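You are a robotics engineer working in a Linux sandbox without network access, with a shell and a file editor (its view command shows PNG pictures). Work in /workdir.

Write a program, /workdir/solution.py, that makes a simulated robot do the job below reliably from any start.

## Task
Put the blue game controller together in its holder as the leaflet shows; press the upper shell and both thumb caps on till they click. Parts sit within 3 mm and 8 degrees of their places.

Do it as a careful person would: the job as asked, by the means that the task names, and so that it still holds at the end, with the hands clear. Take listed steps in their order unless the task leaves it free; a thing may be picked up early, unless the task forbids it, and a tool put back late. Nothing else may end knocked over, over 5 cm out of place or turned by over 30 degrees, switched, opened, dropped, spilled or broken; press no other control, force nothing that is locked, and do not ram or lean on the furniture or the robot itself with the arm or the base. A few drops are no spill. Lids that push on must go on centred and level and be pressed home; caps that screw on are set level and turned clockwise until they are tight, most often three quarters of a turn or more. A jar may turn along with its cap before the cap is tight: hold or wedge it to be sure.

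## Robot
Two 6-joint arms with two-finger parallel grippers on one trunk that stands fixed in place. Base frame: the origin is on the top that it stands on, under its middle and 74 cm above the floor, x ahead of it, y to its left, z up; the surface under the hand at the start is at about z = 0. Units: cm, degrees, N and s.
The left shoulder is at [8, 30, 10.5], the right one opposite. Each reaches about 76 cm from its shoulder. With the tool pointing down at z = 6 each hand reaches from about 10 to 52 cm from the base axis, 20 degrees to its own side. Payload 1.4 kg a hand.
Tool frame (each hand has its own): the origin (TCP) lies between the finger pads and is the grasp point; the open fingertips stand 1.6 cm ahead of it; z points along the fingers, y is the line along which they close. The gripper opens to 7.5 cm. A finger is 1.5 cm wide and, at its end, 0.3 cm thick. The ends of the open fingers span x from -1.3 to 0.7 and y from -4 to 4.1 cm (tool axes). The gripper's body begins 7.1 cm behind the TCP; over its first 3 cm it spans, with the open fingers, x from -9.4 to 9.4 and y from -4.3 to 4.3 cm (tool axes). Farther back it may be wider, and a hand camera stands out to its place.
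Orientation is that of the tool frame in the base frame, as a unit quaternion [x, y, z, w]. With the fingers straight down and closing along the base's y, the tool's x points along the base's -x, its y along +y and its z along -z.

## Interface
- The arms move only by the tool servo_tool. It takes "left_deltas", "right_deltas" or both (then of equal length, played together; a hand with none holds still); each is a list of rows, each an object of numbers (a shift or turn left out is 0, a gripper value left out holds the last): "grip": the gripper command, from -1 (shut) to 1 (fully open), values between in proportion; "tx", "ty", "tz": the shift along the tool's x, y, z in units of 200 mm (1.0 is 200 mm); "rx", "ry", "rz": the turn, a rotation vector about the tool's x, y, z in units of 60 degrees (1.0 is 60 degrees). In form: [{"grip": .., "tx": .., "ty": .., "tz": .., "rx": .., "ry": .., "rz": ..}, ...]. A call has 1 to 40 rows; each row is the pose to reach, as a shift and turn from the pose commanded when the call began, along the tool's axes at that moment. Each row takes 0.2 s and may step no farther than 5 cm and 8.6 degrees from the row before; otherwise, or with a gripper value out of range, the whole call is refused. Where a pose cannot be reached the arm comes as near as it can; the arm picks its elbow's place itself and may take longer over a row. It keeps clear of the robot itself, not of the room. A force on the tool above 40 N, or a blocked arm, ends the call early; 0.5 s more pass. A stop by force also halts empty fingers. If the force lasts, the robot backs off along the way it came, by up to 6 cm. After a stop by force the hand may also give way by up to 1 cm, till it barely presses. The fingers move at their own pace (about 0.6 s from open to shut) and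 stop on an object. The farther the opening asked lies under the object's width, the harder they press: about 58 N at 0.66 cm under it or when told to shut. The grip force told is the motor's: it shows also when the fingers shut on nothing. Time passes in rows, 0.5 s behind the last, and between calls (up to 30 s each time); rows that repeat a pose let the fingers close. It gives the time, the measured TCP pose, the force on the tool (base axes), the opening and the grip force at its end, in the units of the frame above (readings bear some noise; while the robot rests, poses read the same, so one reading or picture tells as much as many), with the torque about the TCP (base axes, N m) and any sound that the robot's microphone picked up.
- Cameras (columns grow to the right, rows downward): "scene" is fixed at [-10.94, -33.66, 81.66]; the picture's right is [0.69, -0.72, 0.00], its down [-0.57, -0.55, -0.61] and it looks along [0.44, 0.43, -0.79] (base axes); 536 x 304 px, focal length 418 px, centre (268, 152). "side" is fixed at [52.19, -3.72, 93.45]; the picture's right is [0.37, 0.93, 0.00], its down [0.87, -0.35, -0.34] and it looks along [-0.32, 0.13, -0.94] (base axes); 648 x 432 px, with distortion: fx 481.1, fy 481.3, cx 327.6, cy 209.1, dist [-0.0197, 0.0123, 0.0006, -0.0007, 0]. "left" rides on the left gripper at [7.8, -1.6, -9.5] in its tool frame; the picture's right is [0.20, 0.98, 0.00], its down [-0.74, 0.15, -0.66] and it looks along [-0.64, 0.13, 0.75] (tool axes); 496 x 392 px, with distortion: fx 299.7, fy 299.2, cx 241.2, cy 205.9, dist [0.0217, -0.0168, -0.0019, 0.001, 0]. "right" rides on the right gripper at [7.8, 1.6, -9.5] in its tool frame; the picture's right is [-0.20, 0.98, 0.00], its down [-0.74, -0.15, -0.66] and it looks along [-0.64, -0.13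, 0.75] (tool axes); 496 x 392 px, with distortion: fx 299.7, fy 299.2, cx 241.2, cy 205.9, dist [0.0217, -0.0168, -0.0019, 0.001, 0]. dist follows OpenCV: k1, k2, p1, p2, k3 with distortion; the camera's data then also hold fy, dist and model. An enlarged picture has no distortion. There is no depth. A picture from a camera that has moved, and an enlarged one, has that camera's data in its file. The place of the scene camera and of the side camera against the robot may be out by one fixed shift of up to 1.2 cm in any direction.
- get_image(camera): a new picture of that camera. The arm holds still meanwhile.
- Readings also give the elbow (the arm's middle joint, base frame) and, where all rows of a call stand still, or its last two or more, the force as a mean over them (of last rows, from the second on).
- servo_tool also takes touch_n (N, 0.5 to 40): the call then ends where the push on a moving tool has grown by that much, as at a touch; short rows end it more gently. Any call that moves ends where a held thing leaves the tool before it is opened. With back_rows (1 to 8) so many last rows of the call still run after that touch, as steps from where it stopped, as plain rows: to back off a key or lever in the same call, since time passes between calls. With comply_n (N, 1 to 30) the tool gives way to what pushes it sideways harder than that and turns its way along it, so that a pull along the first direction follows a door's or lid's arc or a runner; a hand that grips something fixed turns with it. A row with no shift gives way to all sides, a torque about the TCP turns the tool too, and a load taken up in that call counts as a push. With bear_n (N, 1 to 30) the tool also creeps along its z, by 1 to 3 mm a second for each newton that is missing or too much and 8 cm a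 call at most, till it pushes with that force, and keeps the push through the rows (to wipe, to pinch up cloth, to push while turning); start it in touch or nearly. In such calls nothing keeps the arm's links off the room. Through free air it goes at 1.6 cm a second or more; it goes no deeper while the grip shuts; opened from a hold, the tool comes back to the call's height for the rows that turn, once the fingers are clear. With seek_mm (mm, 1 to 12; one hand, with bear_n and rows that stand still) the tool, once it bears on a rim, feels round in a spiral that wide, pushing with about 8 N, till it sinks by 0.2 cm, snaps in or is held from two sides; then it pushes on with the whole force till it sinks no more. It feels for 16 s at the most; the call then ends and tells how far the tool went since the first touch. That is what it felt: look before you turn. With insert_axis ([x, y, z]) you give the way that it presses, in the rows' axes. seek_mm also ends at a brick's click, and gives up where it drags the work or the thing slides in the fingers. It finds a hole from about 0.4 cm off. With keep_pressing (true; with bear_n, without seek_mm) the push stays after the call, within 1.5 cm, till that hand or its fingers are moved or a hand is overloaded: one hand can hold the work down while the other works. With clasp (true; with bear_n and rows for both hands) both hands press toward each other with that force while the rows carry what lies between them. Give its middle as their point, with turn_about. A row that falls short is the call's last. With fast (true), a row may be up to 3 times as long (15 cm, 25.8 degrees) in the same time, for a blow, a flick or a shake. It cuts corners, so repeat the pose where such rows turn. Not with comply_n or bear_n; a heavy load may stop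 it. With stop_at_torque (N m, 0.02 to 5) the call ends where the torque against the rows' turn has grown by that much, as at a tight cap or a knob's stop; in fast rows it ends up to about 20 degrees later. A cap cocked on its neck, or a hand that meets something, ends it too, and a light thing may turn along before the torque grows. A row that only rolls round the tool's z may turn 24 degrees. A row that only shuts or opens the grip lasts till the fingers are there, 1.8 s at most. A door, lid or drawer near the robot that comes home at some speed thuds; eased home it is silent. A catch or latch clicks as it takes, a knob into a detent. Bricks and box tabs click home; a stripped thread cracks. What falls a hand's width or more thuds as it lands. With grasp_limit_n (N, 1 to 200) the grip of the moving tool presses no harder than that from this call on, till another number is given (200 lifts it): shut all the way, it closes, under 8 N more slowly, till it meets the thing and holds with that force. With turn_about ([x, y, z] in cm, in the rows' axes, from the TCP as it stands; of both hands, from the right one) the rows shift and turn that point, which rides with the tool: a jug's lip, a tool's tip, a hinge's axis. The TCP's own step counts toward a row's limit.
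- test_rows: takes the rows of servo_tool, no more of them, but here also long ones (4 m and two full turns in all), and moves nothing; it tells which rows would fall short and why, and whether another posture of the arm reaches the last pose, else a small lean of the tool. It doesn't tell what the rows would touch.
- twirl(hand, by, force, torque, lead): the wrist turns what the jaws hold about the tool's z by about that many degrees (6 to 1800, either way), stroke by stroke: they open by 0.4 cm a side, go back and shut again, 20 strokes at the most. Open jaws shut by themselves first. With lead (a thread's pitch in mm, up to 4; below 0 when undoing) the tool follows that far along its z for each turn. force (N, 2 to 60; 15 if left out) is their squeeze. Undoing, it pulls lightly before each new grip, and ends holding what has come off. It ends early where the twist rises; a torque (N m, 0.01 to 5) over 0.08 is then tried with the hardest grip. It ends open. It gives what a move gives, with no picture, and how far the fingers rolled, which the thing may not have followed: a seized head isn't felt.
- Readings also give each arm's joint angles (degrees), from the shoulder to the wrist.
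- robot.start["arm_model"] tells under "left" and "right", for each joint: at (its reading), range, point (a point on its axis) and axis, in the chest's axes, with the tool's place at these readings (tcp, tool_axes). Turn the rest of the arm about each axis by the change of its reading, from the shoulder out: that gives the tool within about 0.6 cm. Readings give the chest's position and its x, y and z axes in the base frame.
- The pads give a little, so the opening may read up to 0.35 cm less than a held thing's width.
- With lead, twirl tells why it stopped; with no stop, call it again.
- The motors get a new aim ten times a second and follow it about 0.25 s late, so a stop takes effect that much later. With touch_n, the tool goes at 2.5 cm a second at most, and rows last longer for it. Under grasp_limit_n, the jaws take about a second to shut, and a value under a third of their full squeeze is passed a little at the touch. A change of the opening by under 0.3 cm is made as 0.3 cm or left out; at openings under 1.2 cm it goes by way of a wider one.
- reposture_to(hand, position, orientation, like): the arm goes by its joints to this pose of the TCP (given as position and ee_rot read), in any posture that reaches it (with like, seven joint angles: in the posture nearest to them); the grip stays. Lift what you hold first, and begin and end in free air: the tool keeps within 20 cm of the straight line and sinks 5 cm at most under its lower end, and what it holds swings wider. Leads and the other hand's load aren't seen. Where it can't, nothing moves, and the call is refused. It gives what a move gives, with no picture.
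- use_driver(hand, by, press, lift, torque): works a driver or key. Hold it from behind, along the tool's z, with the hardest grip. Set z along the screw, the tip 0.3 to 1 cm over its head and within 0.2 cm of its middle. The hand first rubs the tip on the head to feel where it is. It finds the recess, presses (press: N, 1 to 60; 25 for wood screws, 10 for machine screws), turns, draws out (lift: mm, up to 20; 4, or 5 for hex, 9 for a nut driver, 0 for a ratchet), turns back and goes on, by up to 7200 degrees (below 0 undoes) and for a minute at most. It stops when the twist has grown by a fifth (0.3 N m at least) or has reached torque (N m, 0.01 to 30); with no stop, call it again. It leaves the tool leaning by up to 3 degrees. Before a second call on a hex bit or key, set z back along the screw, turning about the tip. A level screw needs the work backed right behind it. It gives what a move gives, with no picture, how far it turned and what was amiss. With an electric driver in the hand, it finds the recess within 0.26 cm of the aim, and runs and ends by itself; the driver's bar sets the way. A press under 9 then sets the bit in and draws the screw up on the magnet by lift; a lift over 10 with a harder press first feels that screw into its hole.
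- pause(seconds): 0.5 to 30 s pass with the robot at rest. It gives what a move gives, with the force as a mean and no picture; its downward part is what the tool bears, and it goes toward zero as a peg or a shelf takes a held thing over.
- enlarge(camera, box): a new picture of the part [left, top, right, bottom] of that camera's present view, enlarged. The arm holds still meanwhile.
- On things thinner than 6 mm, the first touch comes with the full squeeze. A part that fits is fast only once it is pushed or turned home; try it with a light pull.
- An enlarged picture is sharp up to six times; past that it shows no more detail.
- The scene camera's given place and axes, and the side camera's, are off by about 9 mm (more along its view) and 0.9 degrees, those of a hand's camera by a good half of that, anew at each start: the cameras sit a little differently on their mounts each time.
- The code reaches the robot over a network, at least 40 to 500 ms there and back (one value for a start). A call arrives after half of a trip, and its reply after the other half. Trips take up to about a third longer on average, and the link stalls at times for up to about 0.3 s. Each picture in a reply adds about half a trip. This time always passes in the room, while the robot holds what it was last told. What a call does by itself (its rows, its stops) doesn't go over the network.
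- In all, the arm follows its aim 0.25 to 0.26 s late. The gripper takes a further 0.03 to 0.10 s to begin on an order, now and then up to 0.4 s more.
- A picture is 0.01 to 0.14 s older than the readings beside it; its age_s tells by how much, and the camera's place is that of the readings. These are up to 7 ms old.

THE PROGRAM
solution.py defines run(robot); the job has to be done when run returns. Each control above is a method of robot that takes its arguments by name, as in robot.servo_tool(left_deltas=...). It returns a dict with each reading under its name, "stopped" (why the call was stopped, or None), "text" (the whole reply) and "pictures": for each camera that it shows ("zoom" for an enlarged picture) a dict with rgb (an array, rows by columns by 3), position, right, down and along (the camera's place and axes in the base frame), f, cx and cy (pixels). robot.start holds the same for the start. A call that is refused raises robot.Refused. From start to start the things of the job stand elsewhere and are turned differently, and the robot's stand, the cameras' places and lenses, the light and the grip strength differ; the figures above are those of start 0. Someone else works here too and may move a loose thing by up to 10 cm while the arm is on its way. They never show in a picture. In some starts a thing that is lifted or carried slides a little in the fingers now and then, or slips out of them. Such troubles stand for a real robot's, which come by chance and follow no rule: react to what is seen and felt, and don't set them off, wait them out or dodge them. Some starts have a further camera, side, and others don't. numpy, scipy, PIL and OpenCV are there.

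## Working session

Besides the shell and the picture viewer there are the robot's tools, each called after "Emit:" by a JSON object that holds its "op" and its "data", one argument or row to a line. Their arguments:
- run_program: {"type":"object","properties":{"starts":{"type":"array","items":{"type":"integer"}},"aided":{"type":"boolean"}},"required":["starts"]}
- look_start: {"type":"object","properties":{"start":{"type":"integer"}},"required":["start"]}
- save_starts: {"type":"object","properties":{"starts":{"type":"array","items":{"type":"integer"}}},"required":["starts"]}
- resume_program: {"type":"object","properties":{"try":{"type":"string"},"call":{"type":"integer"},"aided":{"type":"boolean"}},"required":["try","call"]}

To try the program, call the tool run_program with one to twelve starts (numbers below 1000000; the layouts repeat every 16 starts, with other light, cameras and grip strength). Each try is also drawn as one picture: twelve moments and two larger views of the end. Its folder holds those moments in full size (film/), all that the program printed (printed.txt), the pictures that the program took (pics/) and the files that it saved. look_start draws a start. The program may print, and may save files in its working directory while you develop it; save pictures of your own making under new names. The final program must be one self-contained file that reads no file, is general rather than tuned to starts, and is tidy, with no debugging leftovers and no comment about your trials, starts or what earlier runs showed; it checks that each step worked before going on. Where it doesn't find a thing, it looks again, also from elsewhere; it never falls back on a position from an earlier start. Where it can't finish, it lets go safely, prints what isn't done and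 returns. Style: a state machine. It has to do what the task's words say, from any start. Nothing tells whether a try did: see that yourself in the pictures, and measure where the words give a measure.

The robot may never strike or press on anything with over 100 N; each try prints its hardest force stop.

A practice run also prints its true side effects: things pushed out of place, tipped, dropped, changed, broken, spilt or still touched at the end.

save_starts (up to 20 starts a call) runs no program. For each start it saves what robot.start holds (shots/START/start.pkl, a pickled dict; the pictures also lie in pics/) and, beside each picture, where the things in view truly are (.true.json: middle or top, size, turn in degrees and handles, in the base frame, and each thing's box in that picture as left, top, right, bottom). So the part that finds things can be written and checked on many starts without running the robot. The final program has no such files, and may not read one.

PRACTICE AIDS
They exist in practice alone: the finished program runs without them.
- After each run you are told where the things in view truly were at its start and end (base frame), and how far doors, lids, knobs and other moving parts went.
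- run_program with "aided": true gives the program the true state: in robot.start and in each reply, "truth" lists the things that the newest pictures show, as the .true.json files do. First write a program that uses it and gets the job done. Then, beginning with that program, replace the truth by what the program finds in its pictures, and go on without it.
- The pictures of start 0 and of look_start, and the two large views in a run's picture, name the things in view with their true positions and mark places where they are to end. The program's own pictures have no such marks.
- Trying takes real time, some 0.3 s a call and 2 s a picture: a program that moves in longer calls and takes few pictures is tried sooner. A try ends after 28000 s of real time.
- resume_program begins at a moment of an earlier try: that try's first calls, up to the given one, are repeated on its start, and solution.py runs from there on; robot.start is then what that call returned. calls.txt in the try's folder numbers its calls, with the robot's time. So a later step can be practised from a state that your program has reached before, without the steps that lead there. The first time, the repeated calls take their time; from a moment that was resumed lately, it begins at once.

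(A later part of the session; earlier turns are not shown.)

```bash
cd /workdir && ls && wc -l src/*.py && cat build.sh && cat dev/sub.py && cat /tmp/res.py
```

```text
__pycache__
build.sh
dev
lg
lgc
mont.py
pics
runs
shots
solution.py
src
start0
tools_montage.py
tools_truth.py
    80 src/a_head.py
   109 src/b_mesh.py
   119 src/c_models.py
   282 src/d_fit.py
   278 src/e_arm.py
   179 src/f_room.py
   157 src/g_parts.py
   348 src/h_bench.py
   184 src/i_plan.py
   572 src/j_job.py
  2308 total
#!/bin/bash
# usage: build.sh [extra dev files]
cd /workdir; cat src/[a-z]_*.py "$@" > solution.py; python3 -m py_compile solution.py
def sub(f,a,b):
    f='/workdir/src/'+f; s=open(f).read(); assert s.count(a)==1,(f,a,s.count(a)); open(f,'w').write(s.replace(a,b))
A,M,C,F,E,R,G,B,P,J='a_head.py b_mesh.py c_models.py d_fit.py e_arm.py f_room.py g_parts.py h_bench.py i_plan.py j_job.py'.split()
RESUME=[('/workdir/runs/058_start140',784,'plan')]
def _stop(s,n):
    if n in ('recover','give_up') and s.part.setbacks<8:
        post(s); os.rename('post.jpg','post%04d.jpg'%D.calls)
    return s.part.setbacks>8 or s.part.name=='upper shell'
D.stop=_stop
```

```bash
cd /workdir && cat src/j_job.py
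```

```text
# ---------------------------------------------------------------- the state machine

class Job:
    """Each state is a method that does one step, checks it and returns the next state.

    `part` is the next one to be built in, `cover` one that has to make way first, and `grip` the
    pose of the held part in the tool's frame.  `unsettled` tells that something has gone wrong
    at the holder, so that what is built has to be looked over.  `looks` are the ones that are
    left to take in a search which is under way.
    """

    def __init__(self, robot):
        self.link = Link(robot)
        self.bench = Bench(self.link)
        self.hand, self.part = self.bench.left, self.bench.shell
        self.cover = self.move = self.grip = self.looks = None
        self.placed = self.unsettled = False

    def run(self):
        state = self.find_holder
        while state is not None:
            try:
                state = state()
            except (Setback, ValueError) as setback:
                print(f"{self.part.name}: {setback}")
                self.part.setbacks += 1
                state = self.recover if self.part.setbacks <= 20 else self.give_up

    # ------------------------------------------------ states: finding things

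    def find_holder(self):
        bench = self.bench
        for hand in (bench.left, bench.right):
            hand.calibrate()
        for _ in range(3):
            if any(bench.find_holder(camera) for camera in (*bench.cameras, bench.left, bench.right)):
                return self.take_bearings
            for hand in (bench.left, bench.right):
                hand.go(raised(hand.pose, 6))
        print("the holder isn't in sight")
        return self.give_up

    def take_bearings(self):
        """Look at the holder from above, and from now on reckon with the place that the hand sees."""
        bench, hand = self.bench, self.bench.left
        if not any(self.overlook_holder(yaw) for yaw in (0, -40, 40)):
            print("the hand camera doesn't show the holder")
            return self.give_up
        bench.put_holder(flat(*(hand.read - hand.pose)[:2, 3]) @ bench.holder)
        hand.error[:2] = 0
        hand.set_fingers(0)
        bench.find_leaflet(hand)
        return self.survey

    def survey(self):
        """Look over the whole work area, for the parts and for free room."""
        self.bench.search(self.bench.left)
        for count, hand in enumerate(self.tour(self.bench.work_area(), 8), 1):
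            self.bench.search(hand)
            if count >= 3 and not self.bench.missing():
                break
        return self.next_part

    def next_part(self):
        part = next((part for part in self.bench.parts if part.name not in self.bench.built), None)
        if part is None:
            return self.finish
        self.turn_to(part)
        return self.plan

    def search(self):
        """Look on for the part; if it doesn't show, clear away what may cover it."""
        bench, part = self.bench, self.part
        looks, self.looks = self.looks or self.looks_around(self.hand.pose[:3, 3]), None
        for _ in looks:
            if part.pose is not None:
                self.looks = looks
                return self.plan
        covers = [other for other in bench.lying() if other.broad and not other.shifted]
        self.cover = max(covers, key=lambda other: (other.pose[2, 3], -other.size[0]), default=None)
        if self.cover is None:
            part.setbacks += 5
            bench.lose(part)
            raise Setback("not found")
        return self.plan

    def review(self):
        """See that the parts which are built in still sit in their places."""
        for part in self.bench.exposed():
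            self.confirm(part)
        self.unsettled = False
        return self.next_part

    # ------------------------------------------------ states: fetching a part

    def plan(self):
        if self.cover is None or self.cover.pose is None:
            if self.part.pose is None:
                return self.search
            self.cover = self.bench.lying_on(self.part)
        part = self.cover or self.part
        if self.unsettled and part is self.part and not self.bench.over_holder(apply(part.pose, part.middle)):
            return self.review
        self.choose_move(part)
        return self.approach

    def approach(self):
        """Hover over the part, and see that it still lies there and can be taken as planned."""
        bench, part, hand = self.bench, self.move.part, self.move.hand
        self.travel(hand, self.hovering(self.move.source @ self.move.grasp), self.move.opening)
        if not hand.calibrated:
            hand.calibrate()
        middle = apply(part.pose, part.middle)
        if bench.over_holder(middle):
            self.anchor_at_holder(1.5)
        fit = bench.locate(hand, hand.look(middle, norm(part.size) + 6), part, middle, 3.0, anyhow=True)
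        if not part.shown_by(fit) or bench.is_built(part, fit.pose):
            part.pose = None
            part.false_places.append(middle)
            part.failed_grasps += [self.move.source @ self.move.grasp] * part.fallen
            raise Setback(f"the {part.name} isn't where it was seen")
        self.looks = None
        self.take_note(fit)
        astray = (middle - apply(part.pose, part.middle)) * (1, 1, 0)
        if norm(astray) < 2.5 and not bench.over_holder(middle):
            hand.shift(astray / 2)
            part.pose = pose(astray / 2) @ part.pose
        part.approaches += 1
        bench.chart(hand, hand.look())
        if bench.lying_on(part) is not None:
            self.cover = bench.lying_on(part)
            return self.plan
        self.choose_move(part)
        if not self.move.at_hand():
            return self.approach
        if not hand.reaches(self.move.source @ self.move.grasp):
            part.failed_grasps.append(self.move.source @ self.move.grasp)
            return self.plan
        return self.come_down

    def come_down(self):
        """Lower the fingers round the part in stages, with a look after each."""
        bench, hand, move, part = self.bench, self.hand, self.move, self.move.part
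        part.pose = move.source
        tips = lowest_tip(part.pose @ move.grasp, move.opening)
        top = apply(part.pose, part.outline)[:, 2].max()
        for rise in (max(top + 1.5, HOVER - 1) - tips, top + 0.6 - tips, 0.1):
            self.check(hand.go(backed(part.pose @ move.grasp, rise), move.opening, pace=3.0 if rise > 1.5 else 1.0))
            middle = apply(part.pose, part.middle)
            view = hand.look(middle, norm(part.size) + 1)
            slack = bench.slack(hand, part, None if bench.lies_flat(part, part.pose) else 3)
            fit = close_fit([view], part.mesh, part.pose, slack, bench.surroundings(hand, view, middle), 0.6)
            if fit.score < 0.25:
                part.pose = None
                raise Setback(f"the {part.name} has gone from under the hand")
            self.take_note(fit)
        self.check(hand.settle(part.pose @ move.grasp))
        return self.grasp if move.pull is None else self.rake

    def rake(self):
        """Draw the part over the table."""
        hand, move, start = self.hand, self.move, self.hand.put_right(self.hand.aim)
        hand.go(pose(move.pull) @ start, pace=0.6, gain=0.0)
        move.part.pose = pose(0.85 * (hand.pose - start)[:3, 3] * (1, 1, 0)) @ move.part.pose
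        hand.go(pose(0.92 * move.pull) @ start, gain=0.0)
        self.withdraw()
        return self.plan

    def grasp(self):
        """Shut the fingers and lift the part."""
        hand, move, part = self.hand, self.move, self.move.part
        hand.set_fingers(0, grasp_limit_n=12 if part.soft else 30)
        self.grip = move.hold.squared(inv(hand.pose) @ part.pose)
        part.pose, part.approaches = None, 0
        if not (self.holding() and self.fit_held([self.view_of_held()], shift=(0.2, 0.2, 0.06))):
            part.failed_grasps.append(move.source @ move.grasp)
            self.let_go(move.opening)
            self.bench.lose(part)
            raise Setback(f"the fingers didn't get hold of the {part.name}")
        self.check(hand.go(self.hovering(hand.pose), pace=1.5, gain=0.0))
        self.check_hold()
        return self.carry if move.spot is None else self.set_aside

    def set_aside(self):
        """Set the part down on a free spot."""
        bench, hand, move, part = self.bench, self.hand, self.move, self.move.part
        for _ in range(3):
            self.travel(hand, self.hovering(move.spot @ inv(self.grip)))
            self.check_hold()
            held = block(hand.pose @ self.grip, part.mesh.points.min(0), part.mesh.points.max(0))
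            bench.chart(hand, hand.look(), [held])
            free = at_cells(bench.taken, apply(move.spot, part.outline)).mean() < 0.1
            if free or not Planner(bench, part).relay([move]):
                break
        self.fit_held([self.view_of_held()])
        goal = move.spot @ inv(self.grip)
        goal = raised(goal, max(0.2 - lowest_tip(goal, 0), 0))
        self.check(hand.settle(raised(goal, 1.0), within=0.15, pace=1.5))
        hand.go(raised(goal, -0.45), pace=0.3, gain=0.0)
        self.check_hold()
        rotation = move.spot[:3, :3] if tilt_of(move.spot) > TIPPED else turn((0, 0, yaw_of(move.spot)))
        part.pose = flat(*self.held_middle()[:2]) @ part.resting(rotation)
        part.shifted, self.cover = True, None
        self.let_go(move.opening)
        return self.plan

    # ------------------------------------------------ states: seating a part

    def carry(self):
        self.travel(self.hand, self.hovering(self.over_seat(0)))
        self.measure()
        return self.insert

    def insert(self):
        """Line the part up just over its seat and lower it; where it catches, try again."""
        hand, part = self.hand, self.part
        hover = part.entry + 0.3
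        self.check(hand.go(self.over_seat(hover + 0.3), pace=1.0))
        for gain in (0.9, 0.7, 0.5, 0.5):
            self.check(hand.go(self.over_seat(hover), gain=gain))
            miss = self.measure()
            if gain < 0.9 and norm(miss[:2]) < 0.08 and norm(miss[3:]) < 1.0:
                break
        gain = 0.4
        for attempt in range(12):
            aside = flat(yaw=137 * attempt) @ flat(0.02 * max(attempt - 3, 0))
            hand.go(pose(aside[:3, 3]) @ self.over_seat(hover), gain=gain)
            hand.go(pose(aside[:3, 3]) @ self.over_seat(part.home - 0.62), pace=0.4, gain=0.0)
            if self.link.clicks:
                return self.release
            miss = self.measure()
            if miss[2] < part.home and norm(miss[:2]) < 0.24:
                return self.release
            gain = np.array([0.5, 0.5, 0, 0, 0, 0.5])
        raise Setback("it doesn't go into its seat")

    def release(self):
        self.hand.go(self.over_seat(0.1), gain=0.0)
        self.let_go(self.move.hold.width + 0.6)
        self.placed, self.part.pressings = True, 0
        return self.inspect

    def inspect(self):
        """See that the part sits in its place, and that it has clicked if it should."""
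        bench, part = self.bench, self.part
        clicked = bool(part.presses and self.link.clicks)
        seated, seen_at = self.examine(part)
        if not (seated or clicked):
            self.placed = False
            bench.lose(part, seen_at)
            raise Setback("it isn't in its place")
        if clicked or not part.presses:
            bench.set_built(part, True)
            self.unsettled |= any(later.name in bench.built for later in bench.parts[bench.parts.index(part) + 1:])
            return self.review if self.unsettled else self.next_part
        if part.pressings <= len(part.presses):
            return self.press
        self.placed, part.pose = False, self.seat(part)
        raise Setback("it doesn't click")

    def press(self):
        """Press the part from above with the fingertips, harder and harder until it clicks."""
        hand, part = self.hand, self.part
        hold, touch = self.easiest(part, part.presses[part.pressings % len(part.presses)])
        part.pressings += 1
        if angle_between(hand.pose, touch) > 20:
            self.travel(hand, raised(touch, 3.0))
            self.sight_seat(part)
        hand.set_fingers(hold.width, grasp_limit_n=20)
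        self.check(hand.settle(raised(touch, 0.7), pace=1.0))
        hand.go(touch, pace=0.3, gain=0.0)
        start, joints = hand.put_right(hand.aim), hand.joints
        for force in np.r_[3:30:3, 30:44]:
            if self.link.clicks or hand.go(nudged(start, hand.arm.lead(joints, (0, 0, -force))), pace=0.25, gain=0.0):
                break
        hand.go(start, pace=0.5, gain=0.0)
        hand.go(self.hovering(raised(touch, 2.0)), pace=1.0, gain=0.0)
        return self.inspect

    # ------------------------------------------------ states: setbacks and the end

    def recover(self):
        """After a setback: get the hand clear, and go on from what there is."""
        bench, hand, move = self.bench, self.hand, self.move
        if bench.relief is None or move is None:
            return self.find_holder
        self.unsettled |= bench.over_holder(hand.pose[:3, 3], 4.0)
        if self.grip is not None and self.link.clicks and move.part.presses:
            return self.release
        if self.grip is not None:
            hand.set_fingers(0)
            if self.holding():
                hand.go(self.hovering(hand.pose), pace=1.0, gain=0.0)
                if not Planner(bench, move.part).relay([move]):
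                    move.spot = move.source
                return self.set_aside
            print(f"{move.part.name}: slipped out of the fingers")
            self.grip = None
            bench.lose(move.part)
        elif move.part.pose is not None and move.at_hand():
            move.part.failed_grasps.append(move.source @ move.grasp)
        self.withdraw()
        return self.inspect if self.placed else self.plan

    def give_up(self):
        """Put down what is held, and tell what isn't done."""
        hand = self.hand
        with contextlib.suppress(Setback, ValueError):
            if self.grip is not None:
                if self.holding():
                    self.travel(hand, self.hovering(self.move.source @ self.move.grasp))
                    hand.go(self.move.source @ self.move.grasp, pace=0.5, touch_n=8)
                self.let_go(self.move.opening)
            if self.move is not None:
                self.withdraw()
        print("not done:", ", ".join(part.name for part in self.bench.parts if part.name not in self.bench.built))
        return None

    def finish(self):
        self.confirm(self.bench.shell)
        with contextlib.suppress(Setback):
            self.travel(self.hand, self.hand.home, FULL_OPENING)
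        print("the controller is assembled")
        return None

    # ------------------------------------------------ moving

    def turn_to(self, part):
        self.part, self.placed, self.looks, self.link.clicks = part, False, None, 0

    @staticmethod
    def check(stopped):
        if stopped:
            raise Setback(stopped)

    def holding(self):
        width = self.move.hold.width
        return max(width - (0.9 if self.move.part.soft else 0.55), 0.15) < self.hand.opening < width + 0.65

    def check_hold(self):
        if not self.holding():
            raise Setback(f"the fingers stand {self.hand.opening:.1f} cm apart, not {self.move.hold.width:.1f}")

    def choose_move(self, part):
        part.moves += 1
        move = Planner(self.bench, part).choose(to_seat=part is self.part and not self.unsettled)
        if move is None or part.moves > 60:
            middle = apply(part.pose, part.middle)
            self.looks = itertools.chain(self.looks_near(middle), self.looks or self.looks_around(middle))
            part.pose = self.cover = None
            raise Setback(f"no way to fetch the {part.name}")
        self.move = move

    def easiest(self, part, holds):
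        """The hold that suits the arm best at a part's seat, and the tool's pose there."""
        room = self.bench.room(self.bench.left)
        options = [(hold, self.seat(part) @ hold.tool()) for hold in holds]
        return min(options, key=lambda option: room.cost(option[1], option[0].width + 1, 2.0))

    def hovering(self, tool):
        """The pose over a tool pose at which the fingers and what they hold clear all things on the table."""
        low = apply(tool, (0, 0, FINGER_TIP))[2]
        if self.grip is not None:
            low = min(low, apply(tool @ self.grip, self.move.part.outline)[:, 2].min())
        tops = [apply(part.pose, part.outline)[:, 2].max() + 1.5 for part in self.bench.lying()]
        return backed(tool, max(max(self.bench.assembly_height() + 2.0, HOVER, *tops) - low, 0.0))

    def travel(self, hand, goal, opening=None):
        """Take a hand to a pose over the table; the other one goes home first."""
        if hand is not self.hand:
            self.travel(self.hand, self.hand.home, FULL_OPENING)
            self.hand = hand
        way = self.bench.room(hand).route(goal, opening or hand.opening)
        if way is None:
            if self.grip is None and self.move is not None:
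                self.move.part.failed_grasps.append(self.move.source @ self.move.grasp)
            raise Setback("no free way")
        self.check(hand.play(way, opening) or hand.go(goal))

    def let_go(self, opening):
        self.grip = None
        self.hand.set_fingers(opening)
        self.withdraw()

    def withdraw(self):
        """Draw the fingers out along their length."""
        hand = self.hand
        if self.hovering(hand.pose)[2, 3] > hand.pose[2, 3] + 0.7:
            hand.go(backed(hand.pose, 1.5), pace=0.75, gain=0.0)
            hand.go(self.hovering(hand.pose))

    # ------------------------------------------------ looking

    def tour(self, unseen, stops):
        """Take the hands round until their cameras have had some cells in view."""
        for _ in range(stops):
            viewpoint = self.bench.viewpoint(unseen)
            if viewpoint is None:
                return
            hand, goal, shown = viewpoint
            self.travel(hand, goal, FULL_OPENING)
            unseen &= ~shown
            yield hand

    def looks_around(self, point):
        """Look for the part in one way after the other, beginning about a point.  One that has gone
        from its place and doesn't show upright nearby may have tipped over, and in the end even
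        be propped up by something."""
        bench, part = self.bench, self.part
        on_holder = self.looks_at_holder(point)
        self.hand.set_fingers(FULL_OPENING)
        yield bench.search(self.hand)
        if bench.over_holder(point, 2.0):
            yield from on_holder
        yield from self.looks_near(point)
        yield from map(bench.search, bench.cameras)
        if part.moves and not part.fallen:
            bench.lose(part)
            yield from self.looks_near(point)
        yield from on_holder
        yield from map(bench.search, itertools.chain(self.tour(bench.work_area(12), 12), bench.cameras))
        if part.fallen:
            self.unsettled, part.tipped, part.propped = True, part.tipped + part.propped, []
            yield from self.looks_at_holder(point)
            yield from self.looks_near(point)

    def looks_near(self, point):
        nearby = self.bench.table & (np.linalg.norm(CELLS[..., :2] - point[:2], axis=-1) < 13)
        return map(self.bench.search, self.tour(nearby, 3))

    def looks_at_holder(self, point):
        for yaw in (0, -50) if self.part.fallen and self.unsettled else ():
            self.overlook_holder(yaw, back=3.5)
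            yield self.bench.search_holder(self.bench.left, self.part, point)

    def overlook_holder(self, yaw, back=0.0):
        """Take the left hand high over the holder, and tell whether it shows there."""
        hand = self.bench.left
        self.travel(hand, self.bench.overlook(yaw, back), FULL_OPENING)
        if not hand.calibrated:
            hand.calibrate()
        return self.anchor_at_holder(6.0)

    def anchor_at_holder(self, radius):
        fit = self.bench.sight_holder(self.hand, self.hand.look(), radius)
        if fit is not None:
            self.hand.anchor(fit, self.bench.holder)
        return fit is not None

    def take_note(self, fit):
        """Take over a close fit of the part.  If it lies on the table, that also tells the hand's error."""
        bench, hand, part, before = self.bench, self.hand, self.move.part, self.hand.pose
        low = apply(fit.pose, part.outline)[:, 2].min()
        if bench.lies_flat(part, fit.pose, max(hand.doubt[1] / 1.8, 1.0)):
            hand.anchor(fit, flat(*fit.pose[:2, 3], 0, yaw_of(fit.pose)))
            hand.shift((before - hand.pose)[:3, 3] * (1, 1, 0))
        elif (low < 0.3 or not part.broad) and not bench.over_holder(apply(fit.pose, part.middle)):
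            hand.shift((0, 0, -low))
        part.pose = hand.pose @ inv(before) @ fit.pose

    def seat(self, part):
        return self.bench.holder @ part.seat

    def anchor_at_guides(self, part, views, in_front):
        """Put the hand's pose right by the things round a part's seat, if the views show them."""
        bench, hand = self.bench, self.hand
        guides, others = bench.assembly(part.guides)
        others += hand.in_front() + [in_front]
        fit = close_fit(views, guides, bench.holder, (1, 1, *hand.doubt, 3), others)
        for enough, radius, heights in ((0.55, 2.0, [0]), (0.36, 6.0, [0]), (0.53, 2.0, [-1, 1])):
            if fit.score < enough:
                guesses = [bench.holder @ flat(z=z, yaw=yaw) for z in heights for yaw in range(-6, 7, 3)]
                doubt = np.maximum(hand.doubt, radius * np.array([0.1, 0.5, 0.5]))
                for _, start in sweep(views[0], guides, guesses, radius, others):
                    other = close_fit(views, guides, start, (1, 1, *doubt, 3), others)
                    fit = other if other.score > fit.score + 0.04 * len(heights) else fit
        if fit.score > 0.3:
            hand.anchor(fit, bench.holder)
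        return fit.score > 0.3

    def sight_seat(self, part):
        """Give a close view of a part's seat, or None if the things round it don't show."""
        hand = self.hand
        hand.set_fingers(FULL_OPENING)
        views = [hand.look(), hand.look(apply(self.seat(part), part.middle), norm(part.size) + 3)]
        if not self.anchor_at_guides(part, views, (part.mesh, self.seat(part))):
            return None
        views[1].pose = hand.pose @ hand.mount
        return views[1]

    def examine(self, part):
        """Whether the part shows in its seat, and its pose if it shows at all.  One that has yet to
        click may stand a little proud."""
        view, seat = self.sight_seat(part), self.seat(part)
        if view is None:
            return False, None
        others = self.hand.in_front() + [(self.bench.assembly()[0], self.bench.holder)]
        fit = close_fit([view], part.mesh, seat, (0.2, 0.2, 0.2, 3, 3, 0.01 if part.round else 3), others)
        seen, expected = (apply(T, part.middle) for T in (fit.pose, seat))
        along_sight = reckoned(seen, view.pose[:3, 3], expected, (0.06, 0.06, 0.3), part.depth_doubt)
        miss = step_between(seat, along_sight @ fit.pose)
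        seated = norm(miss[:2]) < 0.22 and abs(miss[2]) < (0.5 if part.presses else 0.2) and norm(miss[3:]) < 6
        return seated and fit.score > 0.3, fit.pose if part.shown_by(fit) else None

    def confirm(self, part):
        """Look whether a part that has been built in is still in its seat; if not, it is the next to be built in."""
        bench = self.bench
        above = bench.overlook(0) if part is bench.shell else self.hovering(self.easiest(part, part.holds)[1])
        self.travel(bench.left, above, FULL_OPENING)
        bench.set_built(part, False)
        seated, seen_at = self.examine(part)
        if not seated:
            self.turn_to(part)
            bench.lose(part, seen_at)
            raise Setback("it has been knocked out of its place")
        bench.set_built(part, True)

    # ------------------------------------------------ the held part

    def over_seat(self, height):
        """The tool's pose at which the held part is so high over its seat."""
        return raised(self.seat(self.part), height) @ inv(self.grip)

    def held_middle(self):
        return apply(self.hand.pose @ self.grip, self.move.part.middle)

    def view_of_held(self):
        return self.hand.look(self.held_middle(), norm(self.move.part.size) + 1)

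    def held_mesh(self):
        """The held part's shape: a soft one is squashed between the pads."""
        part, across = self.move.part, self.grip[1, :3]
        if not part.soft:
            return part.mesh
        squash = 1 - (self.hand.opening + 0.08) / self.move.hold.width
        return joined([(part.mesh, pose(rotation=np.eye(3) - squash * np.outer(across, across)))])

    def fit_held(self, views, others=(), shift=(0.05, 0.05, 0.2)):
        """See how the part sits in the fingers, if it shows.  It may have slid by `shift` since the last look."""
        hand, part, pinch = self.hand, self.move.part, self.move.hold.pinch
        expected, mesh, others = hand.pose @ self.grip, self.held_mesh(), hand.in_front() + list(others)
        pivot, slack = apply(expected, pinch), (0.3, 0.3, 0.3, *((0.7, 0.7, 0.01) if part.round else (1, 1, 3)))
        fit = close_fit(views, mesh, expected, slack, others)
        if fit.score < 0.5:
            swings = [pose(pivot, turn(hand.pose[:3, 1] * angle)) @ pose(-pivot) for angle in range(-30, 31, 5)]
            swung = [swing @ expected for swing in swings]
            slid = close_fit(views, mesh, best_fit(views[0], mesh, swung, 1.0, slack, others).pose, slack, others)
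            if slid.score > max(fit.score + 0.08, 0.45) and slid.score * slid.count > fit.score * fit.count:
                fit, shift = slid, np.maximum(shift, 0.12)
        if fit.score < 0.2:
            return None
        along_sight = reckoned(apply(fit.pose, pinch), views[0].pose[:3, 3], pivot, shift, part.depth_doubt)
        self.grip = inv(hand.pose) @ along_sight @ fit.pose
        return fit

    def measure(self):
        """Fit the held part and its guides in the same pictures.  Gives the step from its seat to the part."""
        bench, hand, part = self.bench, self.hand, self.part
        self.check_hold()
        views = [hand.look(), hand.look(apply(hand.pose @ self.grip, part.focus), part.field)]
        held = self.fit_held(views[::-1] if part.broad else views[1:], [(bench.assembly()[0], bench.holder)])
        if held is None:
            raise Setback("it doesn't show between the fingers")
        if tilt_of(self.move.grasp @ self.grip) > 11 or held.score < 0.33:
            raise Setback("it has shifted in the fingers")
        if not self.anchor_at_guides(part, views, (self.held_mesh(), held.pose)):
            raise Setback("the holder doesn't show as it should")
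        return step_between(self.seat(part), hand.pose @ self.grip)


def run(robot):
    Job(robot).run()
```

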